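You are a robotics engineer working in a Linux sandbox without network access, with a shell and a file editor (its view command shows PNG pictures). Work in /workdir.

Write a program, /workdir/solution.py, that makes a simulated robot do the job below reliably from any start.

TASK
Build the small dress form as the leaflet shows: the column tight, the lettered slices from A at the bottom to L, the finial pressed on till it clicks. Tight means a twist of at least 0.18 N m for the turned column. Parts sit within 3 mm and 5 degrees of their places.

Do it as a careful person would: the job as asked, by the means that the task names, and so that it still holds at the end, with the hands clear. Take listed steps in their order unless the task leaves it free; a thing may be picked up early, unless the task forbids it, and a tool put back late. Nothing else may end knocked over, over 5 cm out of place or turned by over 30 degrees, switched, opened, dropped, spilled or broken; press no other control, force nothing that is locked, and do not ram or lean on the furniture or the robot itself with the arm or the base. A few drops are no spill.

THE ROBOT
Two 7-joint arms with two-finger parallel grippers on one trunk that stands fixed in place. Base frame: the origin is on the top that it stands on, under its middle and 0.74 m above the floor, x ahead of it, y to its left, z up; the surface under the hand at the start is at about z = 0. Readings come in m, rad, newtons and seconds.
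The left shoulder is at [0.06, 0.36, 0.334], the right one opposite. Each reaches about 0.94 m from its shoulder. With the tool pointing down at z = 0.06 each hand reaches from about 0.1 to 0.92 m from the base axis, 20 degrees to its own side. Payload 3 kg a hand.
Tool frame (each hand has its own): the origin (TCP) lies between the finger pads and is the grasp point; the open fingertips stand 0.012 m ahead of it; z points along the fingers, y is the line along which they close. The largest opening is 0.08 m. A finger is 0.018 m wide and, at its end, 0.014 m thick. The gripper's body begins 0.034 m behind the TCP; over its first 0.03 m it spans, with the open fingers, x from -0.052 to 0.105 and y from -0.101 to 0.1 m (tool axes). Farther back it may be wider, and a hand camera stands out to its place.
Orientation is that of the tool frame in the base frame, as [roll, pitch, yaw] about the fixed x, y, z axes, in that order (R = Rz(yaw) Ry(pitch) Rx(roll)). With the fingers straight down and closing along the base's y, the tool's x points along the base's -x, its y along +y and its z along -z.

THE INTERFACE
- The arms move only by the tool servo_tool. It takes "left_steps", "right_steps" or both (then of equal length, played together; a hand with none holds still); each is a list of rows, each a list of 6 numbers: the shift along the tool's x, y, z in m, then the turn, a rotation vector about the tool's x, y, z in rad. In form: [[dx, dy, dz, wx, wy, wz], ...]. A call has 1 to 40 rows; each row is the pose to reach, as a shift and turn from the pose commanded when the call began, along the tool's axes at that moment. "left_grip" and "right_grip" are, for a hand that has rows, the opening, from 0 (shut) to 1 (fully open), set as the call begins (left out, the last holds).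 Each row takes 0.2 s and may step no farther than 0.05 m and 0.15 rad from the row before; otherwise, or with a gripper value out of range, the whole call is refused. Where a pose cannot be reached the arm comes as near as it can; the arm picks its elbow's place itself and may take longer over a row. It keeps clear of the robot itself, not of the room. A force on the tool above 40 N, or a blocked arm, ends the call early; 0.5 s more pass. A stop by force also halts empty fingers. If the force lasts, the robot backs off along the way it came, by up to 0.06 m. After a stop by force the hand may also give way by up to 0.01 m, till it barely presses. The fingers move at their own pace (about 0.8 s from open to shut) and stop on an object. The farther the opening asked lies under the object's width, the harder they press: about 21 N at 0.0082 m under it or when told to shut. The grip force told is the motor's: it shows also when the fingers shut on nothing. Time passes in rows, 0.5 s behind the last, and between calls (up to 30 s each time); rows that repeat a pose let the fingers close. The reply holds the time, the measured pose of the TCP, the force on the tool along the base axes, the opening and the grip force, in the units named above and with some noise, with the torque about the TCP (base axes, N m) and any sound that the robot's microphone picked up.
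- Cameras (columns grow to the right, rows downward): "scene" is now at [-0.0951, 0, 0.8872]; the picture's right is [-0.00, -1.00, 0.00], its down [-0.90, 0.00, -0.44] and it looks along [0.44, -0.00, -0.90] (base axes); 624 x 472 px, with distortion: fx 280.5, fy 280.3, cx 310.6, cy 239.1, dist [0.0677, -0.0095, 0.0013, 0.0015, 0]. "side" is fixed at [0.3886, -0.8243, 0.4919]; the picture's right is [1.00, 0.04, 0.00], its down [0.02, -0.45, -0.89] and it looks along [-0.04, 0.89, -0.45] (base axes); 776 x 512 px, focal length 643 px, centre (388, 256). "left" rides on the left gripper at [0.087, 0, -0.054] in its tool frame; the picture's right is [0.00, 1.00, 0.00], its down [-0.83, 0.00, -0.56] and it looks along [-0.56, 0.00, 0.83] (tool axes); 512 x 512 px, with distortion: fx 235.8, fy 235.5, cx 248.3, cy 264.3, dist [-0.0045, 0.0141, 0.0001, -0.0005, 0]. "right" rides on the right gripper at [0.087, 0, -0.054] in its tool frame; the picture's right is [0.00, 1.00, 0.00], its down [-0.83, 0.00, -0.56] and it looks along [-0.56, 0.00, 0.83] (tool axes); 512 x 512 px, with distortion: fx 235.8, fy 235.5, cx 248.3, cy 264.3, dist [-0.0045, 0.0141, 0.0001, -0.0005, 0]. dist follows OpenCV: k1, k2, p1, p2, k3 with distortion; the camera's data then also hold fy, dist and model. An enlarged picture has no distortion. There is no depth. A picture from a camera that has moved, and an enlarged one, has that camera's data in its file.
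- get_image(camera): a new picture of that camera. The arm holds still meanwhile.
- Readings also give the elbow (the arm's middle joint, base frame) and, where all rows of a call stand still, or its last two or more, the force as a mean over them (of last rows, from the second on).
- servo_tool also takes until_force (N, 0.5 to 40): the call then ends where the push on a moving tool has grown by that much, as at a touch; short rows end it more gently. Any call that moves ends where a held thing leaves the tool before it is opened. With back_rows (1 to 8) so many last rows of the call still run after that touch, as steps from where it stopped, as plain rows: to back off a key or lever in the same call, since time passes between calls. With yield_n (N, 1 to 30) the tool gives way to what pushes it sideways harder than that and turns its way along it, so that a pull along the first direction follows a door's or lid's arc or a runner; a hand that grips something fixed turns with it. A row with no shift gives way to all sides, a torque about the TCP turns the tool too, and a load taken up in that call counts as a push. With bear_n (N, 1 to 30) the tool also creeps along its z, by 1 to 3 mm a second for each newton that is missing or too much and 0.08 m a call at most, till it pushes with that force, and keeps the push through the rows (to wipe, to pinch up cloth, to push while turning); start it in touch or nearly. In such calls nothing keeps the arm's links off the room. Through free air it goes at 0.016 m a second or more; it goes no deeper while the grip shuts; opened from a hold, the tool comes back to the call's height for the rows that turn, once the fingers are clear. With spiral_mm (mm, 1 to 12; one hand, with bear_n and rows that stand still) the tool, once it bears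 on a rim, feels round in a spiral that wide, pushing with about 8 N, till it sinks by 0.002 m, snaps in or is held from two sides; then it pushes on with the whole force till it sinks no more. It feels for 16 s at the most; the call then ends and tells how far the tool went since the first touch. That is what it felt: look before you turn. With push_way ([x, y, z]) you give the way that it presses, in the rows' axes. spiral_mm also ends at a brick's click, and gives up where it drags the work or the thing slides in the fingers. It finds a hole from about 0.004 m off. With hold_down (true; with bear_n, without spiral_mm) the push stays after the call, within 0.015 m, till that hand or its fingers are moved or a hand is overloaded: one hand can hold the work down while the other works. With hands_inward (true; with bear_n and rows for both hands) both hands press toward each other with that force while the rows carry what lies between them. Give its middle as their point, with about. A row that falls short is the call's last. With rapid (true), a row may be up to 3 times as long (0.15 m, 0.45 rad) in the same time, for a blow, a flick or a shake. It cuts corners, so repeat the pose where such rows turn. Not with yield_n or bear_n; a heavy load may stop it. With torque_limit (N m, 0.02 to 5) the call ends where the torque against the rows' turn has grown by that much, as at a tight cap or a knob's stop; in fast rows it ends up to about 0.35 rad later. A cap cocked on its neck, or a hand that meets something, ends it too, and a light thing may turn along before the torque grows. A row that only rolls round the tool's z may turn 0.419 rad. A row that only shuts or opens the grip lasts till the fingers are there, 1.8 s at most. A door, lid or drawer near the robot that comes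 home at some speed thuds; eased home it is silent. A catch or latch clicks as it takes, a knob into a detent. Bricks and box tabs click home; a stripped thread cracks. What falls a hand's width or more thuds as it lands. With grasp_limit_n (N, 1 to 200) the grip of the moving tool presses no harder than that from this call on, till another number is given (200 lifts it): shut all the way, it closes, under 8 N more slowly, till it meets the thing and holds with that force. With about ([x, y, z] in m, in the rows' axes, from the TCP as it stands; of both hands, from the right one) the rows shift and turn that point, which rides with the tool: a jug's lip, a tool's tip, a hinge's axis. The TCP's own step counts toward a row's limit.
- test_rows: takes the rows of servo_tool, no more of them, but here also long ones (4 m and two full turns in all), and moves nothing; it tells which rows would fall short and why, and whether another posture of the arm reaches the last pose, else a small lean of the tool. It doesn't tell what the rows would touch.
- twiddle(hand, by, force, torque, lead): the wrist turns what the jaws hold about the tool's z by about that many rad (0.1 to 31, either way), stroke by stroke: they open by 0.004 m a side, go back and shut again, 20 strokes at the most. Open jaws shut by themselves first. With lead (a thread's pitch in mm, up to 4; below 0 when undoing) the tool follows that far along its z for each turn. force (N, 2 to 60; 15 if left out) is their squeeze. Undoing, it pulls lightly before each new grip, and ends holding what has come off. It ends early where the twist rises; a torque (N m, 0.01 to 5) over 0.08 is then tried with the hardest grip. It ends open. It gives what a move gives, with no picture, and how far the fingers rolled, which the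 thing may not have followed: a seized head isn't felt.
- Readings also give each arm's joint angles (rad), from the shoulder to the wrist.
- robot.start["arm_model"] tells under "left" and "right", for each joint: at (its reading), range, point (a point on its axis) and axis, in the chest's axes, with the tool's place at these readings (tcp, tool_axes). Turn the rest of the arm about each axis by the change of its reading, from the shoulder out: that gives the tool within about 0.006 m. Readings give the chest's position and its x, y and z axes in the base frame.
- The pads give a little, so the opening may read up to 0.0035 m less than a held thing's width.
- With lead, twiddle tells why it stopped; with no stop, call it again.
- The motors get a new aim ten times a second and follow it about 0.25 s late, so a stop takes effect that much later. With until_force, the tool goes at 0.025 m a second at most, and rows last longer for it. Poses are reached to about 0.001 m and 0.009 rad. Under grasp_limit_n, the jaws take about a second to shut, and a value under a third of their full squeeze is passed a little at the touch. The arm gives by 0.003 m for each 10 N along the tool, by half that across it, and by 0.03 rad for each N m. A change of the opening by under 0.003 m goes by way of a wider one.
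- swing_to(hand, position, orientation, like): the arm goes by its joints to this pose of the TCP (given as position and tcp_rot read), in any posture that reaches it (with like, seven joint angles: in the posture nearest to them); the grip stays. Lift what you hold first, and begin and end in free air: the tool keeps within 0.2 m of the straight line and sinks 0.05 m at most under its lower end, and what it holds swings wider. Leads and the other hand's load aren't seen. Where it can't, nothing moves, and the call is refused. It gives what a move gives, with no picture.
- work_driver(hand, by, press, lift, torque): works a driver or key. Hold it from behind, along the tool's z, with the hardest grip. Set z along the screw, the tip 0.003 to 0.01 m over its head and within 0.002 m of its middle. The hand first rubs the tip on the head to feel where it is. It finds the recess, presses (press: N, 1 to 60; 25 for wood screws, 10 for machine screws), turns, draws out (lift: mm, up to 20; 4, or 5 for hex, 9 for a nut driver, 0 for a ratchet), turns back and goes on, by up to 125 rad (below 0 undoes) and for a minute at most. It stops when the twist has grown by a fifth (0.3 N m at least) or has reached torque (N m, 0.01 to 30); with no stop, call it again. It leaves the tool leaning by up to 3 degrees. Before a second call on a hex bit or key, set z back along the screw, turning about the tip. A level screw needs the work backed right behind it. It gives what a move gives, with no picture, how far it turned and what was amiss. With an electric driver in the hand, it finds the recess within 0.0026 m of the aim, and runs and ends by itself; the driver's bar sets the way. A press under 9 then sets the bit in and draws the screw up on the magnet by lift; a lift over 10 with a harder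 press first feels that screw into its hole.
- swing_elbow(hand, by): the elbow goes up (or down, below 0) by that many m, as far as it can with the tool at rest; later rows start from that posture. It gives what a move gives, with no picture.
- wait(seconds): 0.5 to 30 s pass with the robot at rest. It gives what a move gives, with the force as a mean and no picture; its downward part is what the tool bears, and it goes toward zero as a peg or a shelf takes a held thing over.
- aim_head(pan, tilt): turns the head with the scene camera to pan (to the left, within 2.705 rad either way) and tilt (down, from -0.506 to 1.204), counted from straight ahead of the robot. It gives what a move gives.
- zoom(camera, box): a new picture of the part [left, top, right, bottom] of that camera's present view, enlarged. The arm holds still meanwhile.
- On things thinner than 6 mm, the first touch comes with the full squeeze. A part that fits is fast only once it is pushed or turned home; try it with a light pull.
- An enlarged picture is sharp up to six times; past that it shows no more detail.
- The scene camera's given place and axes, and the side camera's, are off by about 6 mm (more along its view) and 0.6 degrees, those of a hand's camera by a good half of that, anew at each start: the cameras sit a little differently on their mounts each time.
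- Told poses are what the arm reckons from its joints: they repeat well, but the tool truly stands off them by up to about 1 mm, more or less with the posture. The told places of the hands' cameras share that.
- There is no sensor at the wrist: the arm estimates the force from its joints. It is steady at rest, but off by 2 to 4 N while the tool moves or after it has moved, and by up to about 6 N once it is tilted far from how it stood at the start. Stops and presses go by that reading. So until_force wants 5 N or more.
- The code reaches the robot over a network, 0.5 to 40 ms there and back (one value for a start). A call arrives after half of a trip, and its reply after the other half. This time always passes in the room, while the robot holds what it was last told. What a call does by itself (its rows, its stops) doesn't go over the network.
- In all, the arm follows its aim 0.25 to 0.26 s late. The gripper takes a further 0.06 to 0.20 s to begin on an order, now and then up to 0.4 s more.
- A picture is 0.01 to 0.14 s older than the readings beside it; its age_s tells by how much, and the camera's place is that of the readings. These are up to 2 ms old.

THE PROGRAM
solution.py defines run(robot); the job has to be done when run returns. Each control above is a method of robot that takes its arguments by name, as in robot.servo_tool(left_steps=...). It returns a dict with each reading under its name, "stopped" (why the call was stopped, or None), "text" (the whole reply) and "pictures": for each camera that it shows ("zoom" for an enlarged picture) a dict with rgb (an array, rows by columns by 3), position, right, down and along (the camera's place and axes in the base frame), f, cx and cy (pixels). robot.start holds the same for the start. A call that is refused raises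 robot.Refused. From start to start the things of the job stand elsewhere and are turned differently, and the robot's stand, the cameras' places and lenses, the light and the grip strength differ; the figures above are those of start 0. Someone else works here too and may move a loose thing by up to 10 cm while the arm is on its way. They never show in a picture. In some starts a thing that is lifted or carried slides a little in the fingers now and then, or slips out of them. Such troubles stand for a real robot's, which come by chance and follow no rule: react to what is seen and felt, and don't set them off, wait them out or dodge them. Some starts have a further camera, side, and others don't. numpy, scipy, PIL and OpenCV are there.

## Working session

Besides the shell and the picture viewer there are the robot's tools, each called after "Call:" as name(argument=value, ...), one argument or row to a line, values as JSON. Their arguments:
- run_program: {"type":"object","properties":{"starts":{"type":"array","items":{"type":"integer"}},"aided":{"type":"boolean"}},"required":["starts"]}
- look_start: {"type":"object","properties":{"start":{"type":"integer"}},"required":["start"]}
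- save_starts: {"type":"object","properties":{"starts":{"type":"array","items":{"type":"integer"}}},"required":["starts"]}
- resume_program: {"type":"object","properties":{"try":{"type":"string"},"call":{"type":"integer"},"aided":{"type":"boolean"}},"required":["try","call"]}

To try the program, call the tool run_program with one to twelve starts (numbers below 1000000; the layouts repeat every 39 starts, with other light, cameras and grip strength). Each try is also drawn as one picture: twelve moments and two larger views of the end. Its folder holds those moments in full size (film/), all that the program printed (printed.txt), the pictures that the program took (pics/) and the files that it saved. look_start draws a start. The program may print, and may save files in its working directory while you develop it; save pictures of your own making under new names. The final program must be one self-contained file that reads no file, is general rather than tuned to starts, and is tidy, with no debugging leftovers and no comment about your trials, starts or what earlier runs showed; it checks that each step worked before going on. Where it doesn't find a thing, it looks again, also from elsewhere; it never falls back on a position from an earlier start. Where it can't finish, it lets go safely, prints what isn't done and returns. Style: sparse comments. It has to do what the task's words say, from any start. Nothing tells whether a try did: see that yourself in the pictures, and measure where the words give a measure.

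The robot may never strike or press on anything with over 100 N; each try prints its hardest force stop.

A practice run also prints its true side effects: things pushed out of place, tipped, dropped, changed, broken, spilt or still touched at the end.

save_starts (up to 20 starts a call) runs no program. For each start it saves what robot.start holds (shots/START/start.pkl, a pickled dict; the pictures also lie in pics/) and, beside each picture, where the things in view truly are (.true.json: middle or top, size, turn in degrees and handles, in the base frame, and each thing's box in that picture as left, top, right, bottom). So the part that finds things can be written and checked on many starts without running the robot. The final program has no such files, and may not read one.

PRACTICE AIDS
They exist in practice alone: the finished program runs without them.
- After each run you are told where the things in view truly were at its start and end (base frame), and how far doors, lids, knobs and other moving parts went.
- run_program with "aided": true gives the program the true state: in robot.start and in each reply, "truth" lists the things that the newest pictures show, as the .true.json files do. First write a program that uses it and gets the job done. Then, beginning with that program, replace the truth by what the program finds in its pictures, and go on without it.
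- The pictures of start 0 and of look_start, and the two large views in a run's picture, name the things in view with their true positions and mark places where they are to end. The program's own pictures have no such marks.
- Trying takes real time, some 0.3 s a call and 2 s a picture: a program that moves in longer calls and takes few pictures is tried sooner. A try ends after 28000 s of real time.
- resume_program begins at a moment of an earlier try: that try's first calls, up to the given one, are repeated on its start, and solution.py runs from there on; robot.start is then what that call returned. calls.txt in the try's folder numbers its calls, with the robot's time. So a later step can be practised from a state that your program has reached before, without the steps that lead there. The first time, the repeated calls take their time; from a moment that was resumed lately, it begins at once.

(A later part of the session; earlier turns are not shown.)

```bash
cd /workdir && mkdir -p old/src_ctx5 && cp src/* old/src_ctx5/ && wc -l src/* && cat build.sh && cat src/a_head.py src/b_shape.py src/c_parts.py
```

```text
  116 src/a_head.py
  103 src/b_shape.py
   58 src/c_parts.py
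  248 src/d_view.py
  302 src/e_arm.py
  197 src/f_room.py
   94 src/g_grips.py
  205 src/h_survey.py
  166 src/i_plan.py
  174 src/j_track.py
  304 src/k_build.py
 1967 total
#!/bin/bash
# usage: ./build.sh [extra files...]   (dev build);  ./build.sh final
if [ "$1" = final ]; then
  cat src/*.py | grep -v '# DEV$' > solution.py
else
  cat src/*.py exp/dev.py "$@" > solution.py
fi
python3 -m pyflakes solution.py 2>/dev/null; python3 -c "import ast;ast.parse(open('solution.py').read())"; wc -l solution.py
"""Builds the dress form: collar, column, hip plate, slices A to L, neck, ring and finial."""
import contextlib
import copy
import functools
import itertools
import re
from collections import Counter, namedtuple

import cv2
import numpy as np
from scipy import ndimage
from scipy.optimize import least_squares
from scipy.spatial.transform import Rotation

MM = 0.001
HANDS = ("left", "right")
SLICES = tuple("ABCDEFGHIJKL")
# Shares of a part's edges that must be found in a picture.
LIKELY, SURE = 0.4, 0.55
ORDER = ("collar", "column", "hip") + SLICES + ("neck", "ring", "finial")


class Trouble(Exception):
    """A step did not work."""


class NoWay(Trouble):
    """A hand cannot get there."""


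class Unseen(Trouble):
    """A picture does not show what it should."""


class Lost(Trouble):
    """A part is not where it was thought to be; the arguments are its name and its last place."""

    def __str__(self):
        return f"{self.args[0]} has moved or fallen"


# ---------------------------------------------------------------- poses (4 x 4)

def pose(place=(0, 0, 0), turn=None):
    T = np.eye(4)
    T[:3, 3] = place
    if turn is not None:
        turn = np.asarray(turn, float)
        T[:3, :3] = turn if turn.ndim == 2 else cv2.Rodrigues(turn)[0]
    return T


def shift(x=0.0, y=0.0, z=0.0):
    return pose((x, y, z))


def spin(yaw):
    return pose(turn=(0, 0, yaw))


def inv(T):
    return pose(-T[:3, :3].T @ T[:3, 3], T[:3, :3].T)


def apply(T, points):
    return np.asarray(points) @ T[:3, :3].T + T[:3, 3]


def rotvec(T):
    return Rotation.from_matrix(T[:3, :3]).as_rotvec()


def yaw_of(T):
    return np.arctan2(T[1, 0], T[0, 0])


def tilt_of(T):
    return np.arccos(np.clip(T[2, 2], -1, 1))


def level(T):
    return pose(T[:3, 3]) @ spin(yaw_of(T))


def lies_flat(T):
    return tilt_of(T) < 0.05 and T[2, 3] < 0.004


def toppled(T):
    return tilt_of(T) > 0.8


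def wrap(angle):
    return (angle + np.pi) % (2 * np.pi) - np.pi


def norm(v):
    return np.sqrt(np.sum(np.square(v), -1))


def unit(v):
    return v / np.maximum(norm(v), 1e-12)[..., None]


def apart(A, B):
    return norm(A[:3, 3] - B[:3, 3]), norm(rotvec(inv(A) @ B))


def between(A, B, t):
    return pose(A[:3, 3] + t * (B[:3, 3] - A[:3, 3]), (A @ pose(turn=t * rotvec(inv(A) @ B)))[:3, :3])


def grid(*axes):
    return np.stack(np.meshgrid(*axes, indexing="ij"), -1).reshape(-1, len(axes))


# ---------------------------------------------------------------- shapes of the parts

class Solid:
    """An outline swept upward along a profile of (scale, height) pairs; lengths in mm."""
    SIDES = 64

    def __init__(self, profile, outline=(1, 1, 1, 2), x=0.0):
        self.half, self.front, self.back, self.power = outline
        self.profile = np.array(profile, float) * MM
        self.at = np.array([x * MM, 0.0])
        angles = np.arange(self.SIDES + 1) * 2 * np.pi / self.SIDES
        rays = np.c_[np.cos(angles) * self.half, np.sin(angles) * (self.front + self.back) / 2]
        self.curve = rays / self.gauge(rays)[:, None]
        self.tangent = unit(self.curve[np.r_[1:self.SIDES + 1, 1]] - self.curve[np.r_[-2, :self.SIDES]])

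    def gauge(self, xy):
        depth = np.where(xy[..., 1] < 0, self.front, self.back)
        return (abs(xy[..., 0] / self.half) ** self.power + abs(xy[..., 1] / depth) ** self.power) ** (1 / self.power)

    def surface(self, level, side):
        level, side = np.broadcast_arrays(level, side)
        scale, z = (np.interp(level, np.arange(len(self.profile)), c) for c in self.profile.T)
        x, y = (np.interp(side, np.arange(self.SIDES + 1), c) for c in self.curve.T)
        return np.stack([self.at[0] + scale * x, scale * y, z], -1)

    def rings(self):
        return self.surface(np.arange(len(self.profile))[:, None], np.arange(self.SIDES + 1))

    def holds(self, points):
        scale, z = self.profile.T
        inside = (points[..., 2] > z[0]) & (points[..., 2] < z[-1])
        p = points[inside]
        inside[inside] = self.gauge(p[:, :2] - self.at) < 0.995 * np.interp(p[:, 2], z, scale)
        return inside

    def edges(self, eye):
        """Level, side and direction of points on the rims and the silhouette as seen from eye."""
        rings = self.rings()
        along = np.c_[self.tangent, np.zeros(self.SIDES + 1)]
        rise = np.diff(rings, axis=0)
        cap = np.broadcast_to([0.0, 0.0, 1.0], (1,) + along.shape)
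        normals = np.concatenate([-cap, unit(np.cross(along, rise)), cap])
        sight = unit(eye - rings)
        below, above = np.sum(normals[:-1] * sight, -1), np.sum(normals[1:] * sight, -1)
        sharp = np.sum(np.cross(normals[1:], normals[:-1]) * along, -1) > 0.8
        level, side = np.nonzero(((below * above < 0) | (sharp & (below > 0.12) & (above > 0.12)))[:, :-1])
        stride = np.clip(np.round(1.2 * MM / norm(rings[:, 1] - rings[:, 0])), 1, 6).astype(int)
        keep = side % stride[level] == 0
        found = [(level[keep], side[keep], along[side[keep]])]
        for k, s in zip(*np.nonzero(above[:-1, :-1] * above[:-1, 1:] < 0)):
            n = int(norm(rise[k, s]) / (1.3 * MM))
            share = above[k, s] / (above[k, s] - above[k, s + 1])
            found.append((k + (np.arange(n) + 0.5) / max(n, 1), np.full(n, s + share), np.tile(unit(rise[k, s]), (n, 1))))
        return [np.concatenate(column) for column in zip(*found)]


class Shape:
    """A part: its solids, the lines on its top face, and the height at which the next part sits."""

    def __init__(self, colour, solids, marks=(), bevel=0.0):
        self.colour, self.solids, self.body = colour, solids, solids[0]
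        self.rim = self.body.profile[-1, 1]
        self.seat = self.rim + bevel * MM
        self.height = max(s.profile[-1, 1] for s in solids)
        self.round, self.flat = self.body.half == 1, self.rim < 0.015
        self.radius = self.body.half * self.body.profile[:, 0].max()
        self.points = np.concatenate([s.rings()[:, :-1:4].reshape(-1, 3) for s in solids])
        self.bands = [np.r_[a, b][::2] for s in solids for a, b in zip(s.rings(), s.rings()[1:])]
        self.marks = [np.c_[np.reshape(m, (-1, 2)) * MM, np.full(np.size(m) // 2, self.rim)] for m in marks]
        points, ways = [np.zeros((0, 3))], [np.zeros((0, 3))]
        for mark in self.marks:
            for a, b in zip(mark, np.roll(mark, -1, 0)):
                n = max(1, int(norm(b - a) / (1.3 * MM)))
                points.append(a + (b - a) * ((np.arange(n) + 1) / (n + 1))[:, None])
                ways.append(np.tile(unit(b - a), (n, 1)))
        self.mark_edges = np.concatenate(points), np.concatenate(ways)

    def resting(self, place, turn):
        """The pose, so turned, with the middle over place and the lowest point on its level."""
        x, y, _ = apply(turn, (0, 0, self.seat / 2))
        return pose(np.subtract(place, (x, y, apply(turn, self.points)[:, 2].min()))) @ turn

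    def hides(self, points, eye):
        steps = (0.8 + 0.6 * np.arange(44) + 0.04 * np.arange(44) ** 2) * MM
        steps = steps + np.maximum(norm(points) - norm(self.points).max(), 0)[:, None]
        trail = points[:, None] + unit(eye - points)[:, None] * steps[..., None]
        return np.any([s.holds(trail).any(1) for s in self.solids], 0)

    def edges(self, eye):
        found = [self.mark_edges]
        for solid in self.solids:
            level, side, ways = solid.edges(eye)
            found.append((solid.surface(level, side), ways))
        points, ways = (np.concatenate(column) for column in zip(*found))
        seen = ~self.hides(points, eye)
        return points[seen], ways[seen]


def circle(radius):
    angles = np.arange(24) * np.pi / 12
    return radius * np.c_[np.cos(angles), np.sin(angles)]


# Outlines of the printed letters on the slices' tops: x, y pairs in tenths of a mm.
LETTERS = {
    "A": [[-81, -134, -20, 33, 20, 34, 80, -134, 47, -134, 32, -91, -32, -92, -47, -134],
          [-25, -66, 25, -66, 0, 8]],
    "B": [[-68, -134, -68, 33, 25, 33, 55, 25, 69, 7, 71, -15, 62, -35, 41, -45, 64, -52, 78, -70, 80, -95, 72,
           -117, 51, -129, 28, -134],
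          [-34, -109, 32, -108, 46, -96, 46, -77, 40, -65, 26, -58, -34, -58],
          [-35, -34, 25, -34, 37, -22, 36, -3, 29, 4, 15, 8, -34, 8]],
    "C": [[-24, -134, -54, -119, -71, -95, -78, -60, -75, -16, -59, 12, -33, 29, 8, 35, 42, 29, 66, 12, 79, -12,
           49, -19, 36, -1, 19, 8, -4, 9, -23, 3, -36, -10, -43, -30, -44, -56, -40, -81, -27, -102, -5, -111, 17,
           -111, 35, -103, 52, -80, 81, -91, 64, -116, 35, -133, 9, -137]],
    "D": [[-71, -134, -72, 33, 4, 32, 30, 26, 52, 12, 69, -9, 77, -42, 73, -77, 59, -105, 39, -123, 12, -133],
          [-39, -110, 6, -108, 24, -98, 38, -80, 44, -52, 41, -28, 32, -10, 15, 3, -7, 9, -39, 8]],
    "E": [[-67, -136, -68, 38, 69, 38, 70, 10, -33, 11, -32, -34, 61, -35, 61, -62, -33, -62, -32, -109, 74, -109,
           74, -137]],
    "F": [[-57, -140, -58, 33, 70, 33, 69, 7, -23, 7, -23, -50, 67, -50, 67, -76, -23, -76, -23, -141]],
    "G": [[-34, -125, -59, -108, -74, -79, -76, -38, -68, -8, -50, 14, -25, 26, 13, 30, 44, 21, 63, 5, 71, -10, 44,
           -18, 32, -4, 15, 5, -4, 5, -20, 1, -34, -11, -44, -30, -45, -70, -35, -92, -15, -105, 23, -105, 47, -95,
           47, -69, 9, -69, 10, -46, 74, -47, 75, -55, 75, -106, 53, -120, 25, -129, -6, -130]],
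    "H": [[-70, -136, -71, -125, -70, 31, -38, 31, -38, -35, -27, -37, 37, -37, 39, -22, 39, 31, 71, 31, 71, -136,
           44, -136, 38, -133, 39, -63, -38, -63, -38, -136]],
    "I": [[-18, -139, -19, 35, 17, 35, 17, -139]],
    "J": [[-34, -135, -53, -121, -64, -93, -31, -88, -20, -110, -1, -114, 14, -108, 20, -92, 20, 8, -14, 8, -15,
           34, 53, 34, 53, -92, 47, -115, 34, -130, 14, -138, -9, -140]],
    "K": [[-72, -134, -73, 32, -39, 33, -39, -44, 38, 33, 77, 33, 7, -37, 84, -134, 44, -134, -16, -56, -39, -73,
           -39, -134]],
    "L": [[-112, -88, -240, -87, -241, 86, -206, 86, -206, -61, -112, -61]],
}
# Half length, depth to the front and depth to the back of the oval plates, in mm.
OVALS = {"hip": (41, 24, 27), "A": (43, 26, 29), "B": (43.5, 26, 30.5), "C": (42, 25.5, 28.5), "D": (38.5, 24, 25),
         "E": (34, 22.5, 21), "F": (30, 21, 18.5), "G": (32, 23, 19.5), "H": (35, 27, 21.5), "I": (37.5, 33, 23),
         "J": (39.5, 29, 24), "K": (44.5, 21.5, 22.5), "L": (31, 15.5, 18)}


def peg(radius, base, top, x=0.0, bevel=1.15):
    return Solid([(radius, base), (radius, top - 1.7 * bevel), (radius - bevel, top)], x=x)


def plate(name):
    top = 13.5 if name == "hip" else 12.5
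    pegs = [peg(5, top, top + 9.1)] if name == "L" else [peg(4.47, top, top + 7.2, 15), peg(2.97, top, top + 7.2, -15)]
    return Shape("brown" if name == "hip" else "tan", [Solid([(1, 0), (1, top)], OVALS[name] + (2.36,))] + pegs,
                 [np.array(line) / 10 for line in LETTERS.get(name, ())], bevel=0.5)


SHAPES = {
    "foot": Shape("black", [Solid([(57.8, 0), (57.8, 7), (56.8, 8.6), (43.2, 12.9), (29.6, 17.3), (16, 21.6)]),
                            peg(4, 21.6, 43.7, bevel=1)]),
    "collar": Shape("brass", [Solid([(14.4, 0), (15, 0.6), (15, 9.4), (14.4, 10)])], [circle(4.8)]),
    "column": Shape("brown", [Solid([(13.2, 0), (13.6, 21.4), (9.4, 29.3), (8.4, 34.4), (13.6, 43.6), (13.6, 50)]),
                              peg(5, 50, 60)]),
    "neck": Shape("tan", [Solid([(14, 0), (12.5, 7), (12, 20)]), peg(3, 20, 38, bevel=0.8)]),
    "ring": Shape("red", [Solid([(12.9, 0), (13.5, 0.6), (13.5, 7.4), (12.9, 8)])], [circle(3.7)]),
    "finial": Shape("brown", [Solid([(7.1, 0), (8.5, 1.9), (8.5, 13), (7, 18.1), (2, 22.1)])]),
    **{name: plate(name) for name in OVALS},
}
```

```bash
cd /workdir && cat src/g_grips.py src/i_plan.py
```

```text
# ---------------------------------------------------------------- grips

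# What a grip is good for; one that will do for mounting will also do for carrying.
SLIDE, CARRY, MOUNT = range(3)
# tool is the hand's pose in the part's frame.
Grip = namedtuple("Grip", "tool width opening cost use")
# part is the part's pose in the tool frame.
Hold = namedtuple("Hold", "name part width")
# A place to squeeze, with the fingertips' height over the part's bottom; lengths in mm.
Pinch = namedtuple("Pinch", "middle yaws tip width cost")
AROUND = np.arange(16) * np.pi / 8
LEANS = (0, 0.2, -0.2, 0.4, -0.4, -0.5, 0.6, -0.7, 0.85, 0.93, 1.0, 1.15)
ROUND_PINCHES = {"collar": [(2, 30, 0)], "column": [(37.5, 27.2, 0), (12, 27.2, 1)], "neck": [(7.5, 24.8, 0), (12, 24.4, 1), (23, 6, 2.5)],
                 "ring": [(1.5, 27, 0)], "finial": [(2, 17, 0), (7, 17, 1), (10.5, 17, 2.5)]}
# Where a toppled round part is taken, in mm from its bottom.
WAISTS = {"collar": 5, "column": 19, "neck": 16.5, "ring": 4, "finial": 14}


def make_grip(tool, width, cost, use, aside=0.0):
    return Grip(tool @ shift(y=aside), width * MM, min(width * MM + 0.014 + 2 * abs(aside), OPEN), cost, use)


def tip_depth(lean):
    return TIP * np.cos(lean) + 0.009 * abs(np.sin(lean))


def tips_at(place, yaw, lean):
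    """The tool's pose with the lowest edge of the fingertips at place."""
    ahead = max(TIP * abs(np.sin(lean)) - 0.009 * np.cos(lean), 0)
    return tool_pose(place + apply(spin(yaw), (np.sign(lean) * ahead, 0, tip_depth(lean))), yaw, lean)


def pinches(name):
    shape = SHAPES[name]
    if shape.round:
        return [Pinch((0, 0), AROUND, *pinch) for pinch in ROUND_PINCHES[name]]
    body, top, lengthwise = shape.body, shape.seat / MM + 0.7, (np.pi / 2, -np.pi / 2)
    found = [Pinch((0, (body.back - body.front) / 2), (0, np.pi), tip, body.front + body.back, cost)
             for tip, cost in ((2, 0), (6.5, 1.5))]
    if body.half <= 35:
        found.append(Pinch((0, 0), lengthwise, 2, 2 * body.half, 1))
    if name == "L":
        return found + [Pinch((0, 0), AROUND, top, 10, 3)]
    return found + [Pinch((0.75, 0), lengthwise, top, 37.4, 3), Pinch((15, 0), AROUND, top, 9, 4), Pinch((-15, 0), AROUND, top, 6, 5)]


@functools.lru_cache(None)
def upright_grips(name):
    found = []
    for pinch in pinches(name):
        for yaw, lean in itertools.product(pinch.yaws, LEANS):
            tool, cost = tips_at(np.r_[pinch.middle, pinch.tip] * MM, yaw, lean), pinch.cost + 2 * abs(lean)
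            found.append(make_grip(tool, pinch.width, cost, MOUNT if pinch.cost < 2 else CARRY))
            if not SHAPES[name].flat and pinch.tip <= 12:
                # With the hand to one side, a closing finger pushes the part to the middle.
                found += [make_grip(tool, pinch.width, cost + 3, CARRY, aside) for aside in (0.021, -0.021)]
    return found


@functools.lru_cache(None)
def touches(name):
    """Ways to lay both fingertips, or one of them, on a flat part's top."""
    shape, found = SHAPES[name], []
    for yaw, lean, inward, side in itertools.product(AROUND, (0, 0.4, -0.4, -0.6, 0.8, 1.0), (0, 0.65), (0, 1, -1)):
        back = np.sign(lean) * spin(yaw)[:2, 0]
        spot = back * inward * shape.body.profile[-1, 0] / max(shape.body.gauge(back), 1e-6)
        tool = tips_at(np.r_[spot, shape.rim], yaw, lean) @ shift(y=side * (OPEN / 2 + 0.006))
        if lean or side:
            found.append(Grip(tool, 0, OPEN * abs(side), abs(lean) + inward + 0.5 * abs(side), SLIDE))
    return found if shape.flat else []


@functools.lru_cache(None)
def toppled_grips(name):
    """Grips for a round part on its side, or a plate on its face."""
    shape, pinch = SHAPES[name], pinches(name)[0]
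    found = []
    for yaw, lean in itertools.product((0, np.pi), LEANS):
        height = 0.003 + tip_depth(lean)
        if shape.round:
            place = (WAISTS[name] * MM, 0, max(height - pinch.width * MM / 2, 0))
            tool = pose(turn=(0, -np.pi / 2, 0)) @ tool_pose(place, yaw, lean)
        else:
            tool = pose((0, 0, shape.rim), (0, np.pi, 0)) @ tool_pose((0, pinch.middle[1] * MM, height), yaw, lean)
        slant = tilt_of(tool @ DOWN)
        found.append(make_grip(tool, pinch.width, 2 * slant, MOUNT if slant < 1.15 and not shape.flat else CARRY))
    return found


def grips(name, T):
    """The ways to take a part that lies at T."""
    return toppled_grips(name) if toppled(T) else upright_grips(name)


# ---------------------------------------------------------------- planning

Plan = namedtuple("Plan", "cost name arm grip target use")
NO_PLAN = Plan(np.inf, *[None] * 5)
# The part whose pin another part goes onto, where that is not the part right under it.
PINS = {"column": "foot", "finial": "neck"}
NEIGHBOURHOOD = 0.15


def under(name):
    return (("foot",) + ORDER)[ORDER.index(name)]


class Planner(Bench):
    """Chooses the arm and the grip for each part."""

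    def __init__(self, robot):
        super().__init__(robot)
        self.failed = []

    @property
    def ready_arms(self):
        return [arm for arm in self.arms if arm.calibrated]

    def tower(self, name):
        """The parts up to the named one, as they stand or will stand."""
        parts = dict(self.built)
        for n in ORDER[:ORDER.index(name) + 1]:
            parts.setdefault(n, parts[under(n)] @ shift(z=SHAPES[under(n)].seat))
        return parts

    def efforts(self, arm, poses, openings, relief):
        """How awkward each pose is for this arm; infinite where it cannot be taken from above."""
        poses, other = np.array(poses), self.other(arm)
        openings = np.broadcast_to(openings, len(poses))
        (postures, strain), (raised, raised_strain) = arm.postures(poses), arm.postures(shift(z=0.045) @ poses)
        strain = np.maximum(strain, raised_strain)
        room = np.minimum(*(arm.room(q, other, other.upright(other.parks)) for q in (postures, raised)))
        folded = np.maximum(postures, raised)[:, 3] > arm.tightest - 0.01
        awkward = folded + np.maximum(2 - room / 0.025, 0) + np.maximum(2 * arm.skew(poses) - 1, 0)
        costs = np.where((strain < 1) & (room > 0), strain + awkward, np.inf)
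        for margin, penalty in ((0.004, np.inf), (0.008, 0.6), (0.016, 0.3)):
            widened = relief.widened(margin)
            for opening in set(openings[np.isfinite(costs)]):
                rows = np.flatnonzero(np.isfinite(costs) & (openings == opening))
                costs[rows[widened.headroom(arm, postures[rows], opening) < 0]] += penalty
        for failed_arm, T in self.failed:
            likeness = np.maximum(1 - abs(poses - T).max((1, 2)), 0.3) * (norm(poses[:, :3, 3] - T[:3, 3]) < 0.03)
            costs += 2 * likeness * (failed_arm is arm)
        return costs

    def pick_efforts(self, arm, choice, T, relief):
        return self.efforts(arm, [T @ g.tool for g in choice], [g.opening for g in choice], relief) + [g.cost for g in choice]

    def targets(self, name):
        """The poses that a part may take on the tower, each with a cost."""
        seat = self.tower(name)[name]
        if name in SLICES:
            return [(seat, 0.0)]
        turned = [seat @ spin(yaw) for yaw in AROUND]
        costs = np.zeros(len(turned))
        if name == "hip":
            # The hip plate sets the way that all slices face.
            for arm, height in itertools.product(self.ready_arms, (0.03, 0.18)):
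                costs += np.minimum(self.efforts(arm, [T @ tool_pose((0, 0, height), 0) for T in turned], 0.07, self.ground), 3)
            costs = (costs + np.roll(costs, len(costs) // 2)) / 2
        return list(zip(turned, costs - costs.min()))

    def best_move(self, name, targets, use):
        """The easiest way to take a part from where it lies to one of the targets."""
        relief = self.relief([name])
        there = self.relief([name], {}).with_parts(self.built) if use == MOUNT else relief
        choice = touches(name) if use == SLIDE else [g for g in grips(name, self.loose[name]) if g.use >= use]
        best = NO_PLAN
        for arm in self.ready_arms if choice and targets else ():
            costs = self.pick_efforts(arm, choice, self.loose[name], relief)
            for k in np.argsort(costs)[:8]:
                if costs[k] + min(cost for _, cost in targets) >= best.cost:
                    break
                poses = np.array([T @ choice[k].tool for T in [self.loose[name]] + [T for T, _ in targets]])
                rolls = arm.upright(poses)[:, 6]
                totals = (costs[k] + self.efforts(arm, poses[1:], choice[k].opening, there)
                          + 0.05 * abs(rolls[1:] - rolls[0]) + [cost for _, cost in targets])
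                if totals.min() < best.cost:
                    best = Plan(totals.min(), name, arm, choice[k], targets[totals.argmin()][0], use)
        return best

    def resting_places(self, name, near, shun=None):
        """Free places on the table, each with a cost, from which the part can go onto the tower in its turn."""
        tower = self.tower(name)
        relief = Relief(np.maximum(self.relief([name]).heights, self.relief([name], tower).heights))
        spots = grid(np.arange(0.15, 0.6, 0.015), tower["foot"][1, 3] + np.arange(-0.7, 0.7, 0.015), [0])
        spots = spots[relief.widened(SHAPES[name].radius + 0.012).at(spots) == 0]
        if shun is not None:
            spots = spots[norm(spots - shun) > NEIGHBOURHOOD + 0.02]
        spread = []
        for spot in spots[np.argsort(norm(spots - near))]:
            if len(spread) < 40 and all(norm(spot - s) > 0.04 + 0.1 * norm(spot - near) for s in spread):
                spread.append(spot)
        places = [pose(spot) @ spin(yaw) for spot in spread for yaw in AROUND[::2]]
        grip, costs = upright_grips(name)[0], np.full(len(places), np.inf)
        for arm in self.ready_arms:
            if places and arm.postures([tower[name] @ spin(yaw) @ grip.tool for yaw in (0, np.pi)])[1].min() < 1:
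                one = self.efforts(arm, [T @ grip.tool for T in places], grip.opening, relief).reshape(-1, 8)
                both = np.sort([one, np.roll(one, 4, 1)], 0)
                costs = np.minimum(costs, (both[0] + np.minimum(both[1], 1)).ravel())
        places = [(T, cost + norm(T[:3, 3] - near)) for T, cost in zip(places, costs) if np.isfinite(cost)]
        return sorted(places, key=lambda place: place[1])

    def detour(self, name, shun=None):
        """A move to a better place on the table. A toppled part is let go so that it falls upright."""
        shape, places = SHAPES[name], self.resting_places(name, self.loose[name][:3, 3], shun)
        if toppled(self.loose[name]):
            steepest = np.arctan(2 * shape.radius / shape.seat) - 0.3
            places = [(shape.resting(T[:3, 3] + (0, 0, drop), spin(yaw_of(T)) @ pose(turn=(0, share * steepest, 0))),
                       cost + abs(share) + 60 * drop) for T, cost in places[:32]
                      for share, drop in grid((0, 0.5, -0.5, 0.8, -0.8, 1, -1), (0, 0.012, 0.024) if shape.flat else (0,))]
        return self.best_move(name, places, CARRY)

    def slide_out(self, name):
        """A slide over the table, out of a corner where no grip fits."""
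        T, relief = self.loose[name], self.relief([name])
        rim = apply(T, SHAPES[name].body.rings()[0])
        openness = Relief(ndimage.distance_transform_edt(relief.heights < 0.07) * Relief.CELL)
        targets = []
        for yaw in AROUND if lies_flat(T) else ():
            for distance in np.arange(0.01, 0.075, 0.01):
                move = distance * spin(yaw)[:3, 0]
                if relief.at(rim + move).any():
                    break
                gain = openness.at(T[:3, 3] + move) - openness.at(T[:3, 3])
                if gain > 0.012:
                    targets.append((pose(move) @ T, 30 * (0.07 - gain)))
        return self.best_move(name, targets, SLIDE)

    def plan(self, name):
        """The next move towards getting this part onto the tower."""
        place = self.loose[name][:3, 3]
        if SHAPES[name].round and lies_flat(self.loose[name]):
            self.loose[name] = pose(place) @ spin(self.arms[int(place[1] < 0)].bearing(place))
        plan = self.best_move(name, self.targets(name), MOUNT)
        for other_way, extra in ((self.detour, 2), (self.slide_out, 5)):
            if plan.cost > extra + 0.5:
                other = other_way(name)
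                plan = min(plan, other._replace(cost=other.cost + extra), key=lambda p: p.cost)
        return plan

    def make_room(self, name):
        """A move that takes one of this part's neighbours away."""
        place = self.loose[name][:3, 3]
        distances = {n: norm(T[:3, 3] - place) for n, T in self.loose.items() if n != name}
        for neighbour in sorted(distances, key=lambda n: distances[n] - SHAPES[n].height):
            if distances[neighbour] < NEIGHBOURHOOD and (plan := self.detour(neighbour, place)).arm:
                return plan
        raise NoWay(f"no hand can get at {name}")

    def hemmed_in(self, name):
        """Whether the tower will be in the way of every good grip when this part's turn comes."""
        T = self.loose[name]
        if apart(T, self.built["foot"])[0] > 0.25:
            return False
        now, later = (min(self.pick_efforts(arm, grips(name, T), T, self.relief([name], built)).min() for arm in self.ready_arms)
                      for built in (self.built, self.tower(name)))
        return later > now + 1.5
```

```bash
cd /workdir && cat src/h_survey.py src/j_track.py
```

```text
# ---------------------------------------------------------------- finding things

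ON_TABLE = (0.01, 0.01, 0.0005, 0.004, 0.004, 0.3)


def frame_of(name, T, margin):
    """Points that a picture of this part should take in."""
    return (apply(T, SHAPES[name].points)[:, None] + margin * np.r_[np.eye(3), -np.eye(3)]).reshape(-1, 3)


class Bench:
    """Both arms, and what is known of the table."""

    def __init__(self, robot):
        self.robot = robot
        self.readings, self.sounds = dict(robot.start), set()
        self.arms = [Arm(robot, name, self.readings, self.sounds) for name in HANDS]
        self.head = Camera(robot, "scene")
        self.ground, self.sights = Relief.unknown(self.arms), []
        self.loose, self.built, self.missing = {}, {}, {}
        self.checked = set()

    def lose(self, name, near):
        log("   missing", name)  # DEV
        self.loose.pop(name, None)
        self.checked.discard(name)
        self.missing[name] = np.array(near)

    def other(self, arm):
        return self.arms[arm is self.arms[0]]

    def relief(self, without=(), built=None):
        built = self.built if built is None else built
        relief = self.ground.with_parts({n: T for n, T in {**self.loose, **built}.items() if n not in without})
        return relief.with_parts({n: T for n, T in built.items() if n not in without and n != "foot"}, 0.008)

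    def router(self, arm):
        return Router(arm, self.other(arm), self.relief())

    def rise(self, arm, height):
        stops = self.router(arm).stops_over(arm.now, arm.posture)
        if stops and arm.now[2, 3] < height - 0.01:
            arm.go(min(stops, key=lambda stop: stop.cost + 4 * max(height - stop.pose[2, 3], 0)).pose)
        arm.raise_elbow()

    def make_way(self, arm, postures, weights=1.0):
        """Parks the other arm where it leaves most room for these postures."""
        other = self.other(arm)
        gaps = arm.gaps(postures, other, np.r_[[other.posture], other.upright(other.parks)])
        crowding = np.max(norm(np.maximum(0.08 - gaps.min(2), 0)).T * weights, 1)
        for k in np.argsort(crowding.round(3), kind="stable"):
            if crowding[k] > crowding[0] - 0.003:
                return
            with contextlib.suppress(NoWay):
                return self.move(other, other.parks[k - 1])

    def move(self, arm, goal):
        router = self.router(arm)
        for _ in range(4):
            start, *stops = router.route(goal)
            if start.pose[2, 3] > arm.now[2, 3] + 0.005:
                arm.go(start.pose)
                arm.raise_elbow()
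            if all(router.swing(stop) for stop in stops):
                if stops[-1].pose[2, 3] > goal[2, 3] + 0.005:
                    arm.go(goal)
                return
        raise NoWay(f"the {arm.name} hand finds no clear way")

    def travel(self, arm, goal):
        low = arm.upright(np.array([arm.now, goal]))
        high = arm.upright(np.array([shift(z=max(0.2 - T[2, 3], 0)) @ T for T in (arm.now, goal)]))
        self.make_way(arm, np.r_[low, np.linspace(*low, 12), np.linspace(*high, 12)], np.r_[1, 1, np.full(24, 0.5)])
        self.move(arm, goal)

    def spot(self, arm, view, known):
        """Looks closer at each unexplained patch in a wide view: a list of (name, pose, agreement, view)."""
        todo = [p for p in patches(view, known) if any(may_be(n, p) for n in SHAPES)]
        found = []
        while todo:
            first = min(todo, key=lambda p: p[2][1])[2]
            group = [p for p in todo if abs(p[2][0] - first[0]) < 0.12 and p[2][1] - first[1] < 0.2]
            todo = [p for p in todo if not any(p is q for q in group)]
            close = arm.look(np.concatenate([np.c_[p[2] + circle(0.02 + 0.75 * p[1] ** 0.5), np.full(24, 0.01)] for p in group]))
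            for patch in group:
                fits = identify(close, patch, [n for n in SHAPES if may_be(n, patch)])
                log("   patch", patch[0], round(patch[1] * 1e6), patch[2].round(3), {n: round(f[1], 2) for n, f in fits.items()})  # DEV
                if fits:
                    name = max(fits, key=lambda n: fits[n][1])
                    found.append((name, *fits[name], close))
        return found

    def kit_middle(self):
        """How far to the side the wooden parts lie, as the head sees it."""
        for pan in (None, 0.0, 0.7, -0.7):
            if pan is not None:
                self.robot.aim_head(pan=pan, tilt=1.1)
            sides = [middle[1] for colour, size, middle, _ in patches(self.head.wide(), {}) if colour == "tan" and size > 1e-3]
            if len(sides) >= 3:
                return float(np.median(sides))
        return 0.0

    def overlook(self, x, y):
        """Takes the nearer hand high over this place."""
        arm = self.arms[int(y < 0)]
        row = grid([x], arm.shoulder[1] + np.linspace(-0.6, 0.6, 61))
        sides = row[self.ground.at(row) < Relief.WALL, 1]
        self.travel(arm, tool_pose((x, np.clip(y, sides.min() + 0.16, sides.max() - 0.16), 0.44), 0, 0.4))
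        return arm

    def survey(self):
        for arm in self.arms:
            self.rise(arm, 0.36)
        middle = self.kit_middle()
        # The head's bracket turns with it.
        self.robot.aim_head(pan=0.0, tilt=1.1)
        best, views = {}, []
        for count, (x, side) in enumerate(((0.42, 0), (0.42, 0.3), (0.42, -0.3), (0.5, 0.3), (0.5, -0.3),
                                           (0.34, 0.12), (0.34, -0.12), (0.42, 0.5), (0.42, -0.5))):
            sure = {n: found[0] for n, found in best.items() if found[1] > SURE}
            if count >= 3 and len(sure) == len(SHAPES) or count >= 5 and len(best) == len(SHAPES):
                break
            with contextlib.suppress(NoWay):
                arm = self.overlook(x, middle + side)
                views.append((arm, arm.look()))
                for name, T, agreement, view in self.spot(arm, views[-1][1], sure):
                    if agreement > best.get(name, (T, LIKELY))[1]:
                        best[name] = (T, agreement, view, arm)
                self.loose = {name: found[0] for name, found in best.items()}
                self.ground = Relief.from_views([(view, self.loose) for _, view in views], self.arms)
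            if "foot" in best:
                middle = best["foot"][0][1, 3]
        log("found", {n: round(f[1], 2) for n, f in best.items()})  # DEV
        for arm in self.arms:
            with contextlib.suppress(Trouble):
                self.calibrate(arm)
        for arm, view in views:
            view.T = view.told @ arm.camera.fix
        for name, (T, _, view, arm) in best.items():
            uv = view.project(T[:3, 3])
            corrected = copy.copy(view)
            corrected.T = view.told @ arm.camera.fix
            self.loose[name] = fit(corrected, SHAPES[name], pose(corrected.on_plane(uv, 0), T[:3, :3]), ON_TABLE)[0]
        self.sights = [(view, dict(self.loose)) for _, view in views]
        self.ground = Relief.from_views(self.sights, self.arms)
        for name in self.missing:
            del self.loose[name]
        dump("survey", dict(views=[(v.rgb, v.f, v.centre, v.T) for _, v in views], loose=self.loose, fix=[a.camera.fix for a in self.arms], heights=self.ground.heights, offsets=[a.offsets for a in self.arms]))  # DEV
        if "foot" not in best:
            raise Trouble("the foot is not found")
        if not any(arm.calibrated for arm in self.arms):
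            raise Trouble("the hands' cameras could not be calibrated")
        self.built["foot"] = level(self.loose.pop("foot"))
        for name in set(ORDER) - set(best):
            self.lose(name, self.built["foot"][:3, 3])

    def calibrate(self, arm):
        """Finds how the hand's camera truly sits, from views of one slice from several sides."""
        relief = self.relief().widened(0.02)
        plans = []
        for name in set(self.loose) & set(OVALS):
            place = self.loose[name][:3, 3]
            yaws = arm.bearing(place) + arm.side * (arm.middle_roll + np.array([1.3, 1.3, 0, -1.3]))
            poses = np.array([tool_pose(place + (0, 0, z), yaw) @ shift(x) for yaw, z, x
                              in zip(yaws, (0.24, 0.08, 0.08, 0.08), (0.04, 0, -0.04, 0))])
            postures, strain = arm.postures(poses)
            if relief.headroom(arm, postures, OPEN).min() > 0.005 and strain.max() < 1:
                plans.append((strain.max() + norm(place[:2] - (0.36, 0.5 * arm.shoulder[1])), name, poses))
        for _, name, poses in sorted(plans, key=lambda plan: plan[0])[:4]:
            with contextlib.suppress(NoWay):
                views = []
                for goal in poses:
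                    self.travel(arm, goal)
                    views.append(arm.look(frame_of(name, self.loose[name], 0.016)))
                fix, error = hand_eye(views, SHAPES[name], self.loose[name])
                log("calibrated", arm.name, name, (np.r_[fix[:3, 3], rotvec(fix)] * 1000).round(2), error)  # DEV
                if error < 0.4 * MM:
                    arm.camera.fix, arm.calibrated = fix, True
                    return
                self.lose(name, self.loose[name][:3, 3])
                self.rise(arm, 0.16)
        raise Trouble(f"the {arm.name} camera could not be calibrated")


def hand_eye(views, shape, T):
    """The camera's offset that makes the views agree on one flat-lying part, and the error left."""
    points = shape.body.rings()[1, :-1:8]
    seen = []
    for view in views:
        found = slide(view, shape, T, 0.016, (-0.04, 0, 0.04))[0]
        found, agreement = fit(view, shape, found, (0.02, 0.02, 0.02, 0.02, 0.02, 0.3), reaches=FAR)
        log("   calibration view", round(agreement, 2))  # DEV
        if agreement < LIKELY:
            return np.eye(4), np.inf
        seen.append(apply(inv(view.T) @ found, points))

    def errors(x):
        placed = apply(shift(x[6], x[7]) @ spin(x[8]), points)
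        return np.concatenate([apply(view.told @ pose(x[:3], x[3:6]), p) - placed for view, p in zip(views, seen)]).ravel()

    x = least_squares(lambda x: np.r_[errors(x) / (0.6 * MM), x[:3] / 0.004, x[3:6] / 0.006],
                      np.r_[np.zeros(6), T[:2, 3], yaw_of(T)], x_scale=0.01).x
    return pose(x[:3], x[3:6]), float(np.std(errors(x)))


# ---------------------------------------------------------------- keeping track

ON_TOWER = (0.005, 0.005, 0.002, 0.006, 0.006, 0.1)
IN_HAND = (0.002, 0.0006, 0.001, 0.01, 0.015, 0.05)
SLIPPED = (0.004, 0.0006, 0.003, 0.01, 0.08, 0.05)
ANYHOW = (0.02, 0.02, 0.008, 0.2, 0.2, 0.3)


def attitudes(name):
    """Turns in which a fallen part may come to rest: flat, leaning on something, and toppled."""
    if SHAPES[name].round:
        kinds = (([(0, 0)], [0]), ([(0, 0.3)], AROUND[::3]), ([(0, np.pi / 2)], AROUND))
    else:
        kinds = (([(0, 0)], AROUND), ([(0.3, 0), (-0.3, 0), (0, 0.25), (0, -0.25)], AROUND), ([(2.9, 0), (-2.9, 0)], AROUND))
    return [[spin(yaw) @ pose(turn=(x, y, 0)) for x, y in tilts for yaw in yaws] for tilts, yaws in kinds]


class Tracker(Planner):
    """Measures the parts closely, and finds again what has moved or fallen."""

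    def __init__(self, robot):
        super().__init__(robot)
        self.tower_in_doubt = False

    def screen(self, arm, names):
        """Tells which points the hand and the named parts of the tower hide."""
        parts = [(SHAPES[n], inv(self.built[n])) for n in names]
        return lambda points, eye: np.any([arm.hides(points, eye)]
                                          + [s.hides(apply(T, points), apply(T, eye)) for s, T in parts], 0)

    def measure(self, arm, name, guesses, slack, span=0.008, hidden=None, frame=None):
        """A part's pose in a close picture, and how well the picture agrees with it."""
        view = arm.look(np.concatenate([frame_of(name, T, span + 0.004) for T in guesses]))
        found = search(view, SHAPES[name], guesses, span, slack, frame, hidden or arm.hides)
        log("   measure", keep(view, name, found[0], f"{found[1]:.2f}", hidden or arm.hides), name, round(found[1], 2), show(found[0]), "moved", six(inv(guesses[0]) @ found[0]), truth_of(name, found[0]))  # DEV
        return found

    def note(self, name, T):
        """Records where a loose part lies; a toppled round one is turned so that its x axis points down."""
        T = shift(z=max(-apply(T, SHAPES[name].points)[:, 2].min() - 0.5 * MM, 0)) @ T
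        if tilt_of(T) < 0.05:
            T = level(T)
        elif SHAPES[name].round and toppled(T):
            T = T @ spin(np.arctan2(-T[2, 1], -T[2, 0]))
        self.loose[name] = T

    def take_stock(self, view):
        """Parts in whose place the view shows the bare table count as missing."""
        table = is_table(hues(view, {})).astype(np.float32)
        for name, T in list(self.loose.items()):
            uv = view.project(apply(T, SHAPES[name].body.rings().mean(0) * (0.55, 0.55, 1)))
            if view.shows(uv).all() and sample(table, uv[None]).mean() > 0.25:
                self.lose(name, T[:3, 3])

    def look_around(self, place):
        """Looks at a place from low down on several sides, to learn how high the things around it are."""
        for heading in AROUND[::2]:
            poses = [tool_pose(place + apply(spin(heading), (-back, 0, z)), heading, lean)
                     for lean, z, back in grid((-0.55, -0.25), (0.14, 0.2), (0.2, 0.26, 0.14))]
            costs = [self.efforts(arm, poses, OPEN, self.relief()) + 0.1 * np.arange(len(poses)) + 2 * norm(arm.shoulder - place)
                     for arm in self.ready_arms]
            if np.isfinite(np.min(costs)):
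                which, k = np.unravel_index(np.argmin(costs), np.shape(costs))
                arm = self.ready_arms[which]
                with contextlib.suppress(NoWay):
                    self.travel(arm, poses[k])
                    arm.set_opening(OPEN)
                    self.sights.append((arm.look(), {}))
        self.ground = Relief.from_views(self.sights, self.arms)
        dump("around", dict(views=[(v.rgb, v.f, v.centre, v.T) for v, _ in self.sights], loose=self.loose, heights=self.ground.heights))  # DEV

    def locate(self, arm, name):
        before = self.loose[name]
        T, agreement = self.measure(arm, name, [before], ON_TABLE if lies_flat(before) else ANYHOW, 0.012)
        if agreement < LIKELY:
            raise Lost(name, before[:3, 3])
        self.note(name, T)
        distance, angle = apart(before, self.loose[name])
        if distance > 0.012 or angle > 0.2:
            raise Trouble(f"{name} lies otherwise than thought")
        return self.loose[name]

    def gauge_hold(self, arm):
        """Measures how the part sits in the fingers."""
        name, hidden = arm.hold.name, functools.partial(arm.hides, with_load=False)
        slid = [pose((x, 0, z), (0, turn, 0)) for x, z, turn in grid((0,), (0, 0.004, -0.004), (0, 0.15, -0.15, 0.3, -0.3))]
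        found = self.measure(arm, name, [arm.now @ arm.hold.part], IN_HAND, 0.006, hidden, arm.now)
        if found[1] < SURE or apart(found[0], arm.now @ arm.hold.part)[0] > 1.5 * MM:
            other = self.measure(arm, name, [arm.now @ change @ arm.hold.part for change in slid], SLIPPED, 0.01, hidden, arm.now)
            found = other if other[1] > found[1] + 0.03 else found
        if found[1] < LIKELY:
            raise Unseen(f"{name} cannot be made out in the fingers")
        arm.hold = arm.hold._replace(part=inv(arm.now) @ found[0])

    def gauge_tower(self, arm, name, proud=0.0):
        """Measures where the tower stands by one of its parts; gives how far that part is above its seat."""
        above = [n for n in self.built if self.built[n][2, 3] > self.built[name][2, 3] + MM]
        T, agreement = self.measure(arm, name, [self.built[name] @ shift(z=proud)], ON_TOWER, hidden=self.screen(arm, above))
        if agreement < LIKELY:
            self.tower_in_doubt = True
            raise Unseen(f"{name} is not seen where it was put")
        self.move_tower(name, T)
        return T[2, 3] - self.built[name][2, 3]

    def move_tower(self, name, T):
        change = level(T) @ inv(self.built[name])
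        change[2, 3] = 0
        foot = self.built["foot"]
        self.built = {n: change @ part for n, part in self.built.items()}
        # A small change higher up is the play of the joints.
        if "hip" in self.built and norm((T - foot)[:2, 3]) < 0.005:
            self.built["foot"] = foot

    def find_tower(self):
        """Finds the top of the tower again; parts that are no longer on it count as missing."""
        for name in reversed(list(self.built)):
            T, shape = self.built[name], SHAPES[name]
            steps = (0, -0.04, 0.04, -0.08, 0.08) if shape.round else (0,)
            guesses = [shift(x, y) @ T @ spin(yaw) for x, y, yaw in grid(steps, steps, (0,) if shape.round else AROUND)]
            for side in (0.08, -0.08, 0.2):
                arm = self.overlook(T[0, 3] + 0.04, T[1, 3] + side)
                found, agreement = self.measure(arm, name, guesses, ROUGH, 0.022)
                if agreement > (SURE + LIKELY) / 2:
                    self.move_tower(name, found)
                    self.tower_in_doubt = False
                    self.checked.clear()
                    return
            if name == "foot":
                raise Trouble("the foot is not found")
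            self.lose(name, self.built.pop(name)[:3, 3])

    def find(self, name):
        """Looks for a missing part, from ever farther around where it was last."""
        near, shape = self.missing[name], SHAPES[name]
        top = max(self.built, key=lambda n: self.built[n][2, 3])
        best = (None, LIKELY)
        for count, (x, side) in enumerate(((0.42, 0), (0.42, 0.2), (0.42, -0.2), (0.54, 0.1), (0.54, -0.1),
                                           (0.34, 0), (0.42, 0.5), (0.42, -0.5), (0.42, 0.9), (0.42, -0.9))):
            with contextlib.suppress(NoWay):
                arm = self.overlook(x, near[1] + side)
                view = arm.look()
                self.take_stock(view)
                known = {n: T for n, T in {**self.loose, **self.built}.items() if n != "foot"}
                places = [np.r_[middle, 0] for colour, _, middle, _ in patches(view, known)
                          if alike(colour, shape.colour) and (count >= 3 or self.ground.at(middle) < 0.015)]
                places = sorted(places, key=lambda place: norm(place - near))[:3]
                if norm((near - self.built[top][:3, 3])[:2]) < 0.1:
                    places.append(apply(self.built[top], (0, 0, (SHAPES[top].seat + SHAPES[top].height) / 2)))
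                for place in places:
                    found = self.make_out(arm, name, place)
                    if found[1] > best[1] and all(apart(found[0], T)[0] > 0.007 for T in known.values()):
                        best = found
                    if best[1] > SURE:
                        break
            if best[1] > SURE or best[0] is not None and count >= 2:
                self.note(name, best[0])
                del self.missing[name]
                return self.checked.discard(name)
        raise Trouble(f"{name} is not found")

    def make_out(self, arm, name, place):
        """Fits a part near a place, in the plainest attitude that will do."""
        hidden = self.screen(arm, [n for n in self.built if n != "foot"])
        best = (None, 0.0)
        for count, turns in enumerate(attitudes(name)):
            guesses = [SHAPES[name].resting(place, turn) for turn in turns]
            found = self.measure(arm, name, guesses, ANYHOW if count else ROUGH, 0.024, hidden)
            if not count or found[1] > best[1] + 0.04 * count:
                best = found
            if best[1] > SURE + 0.1 * (not count):
                break
        return best
```

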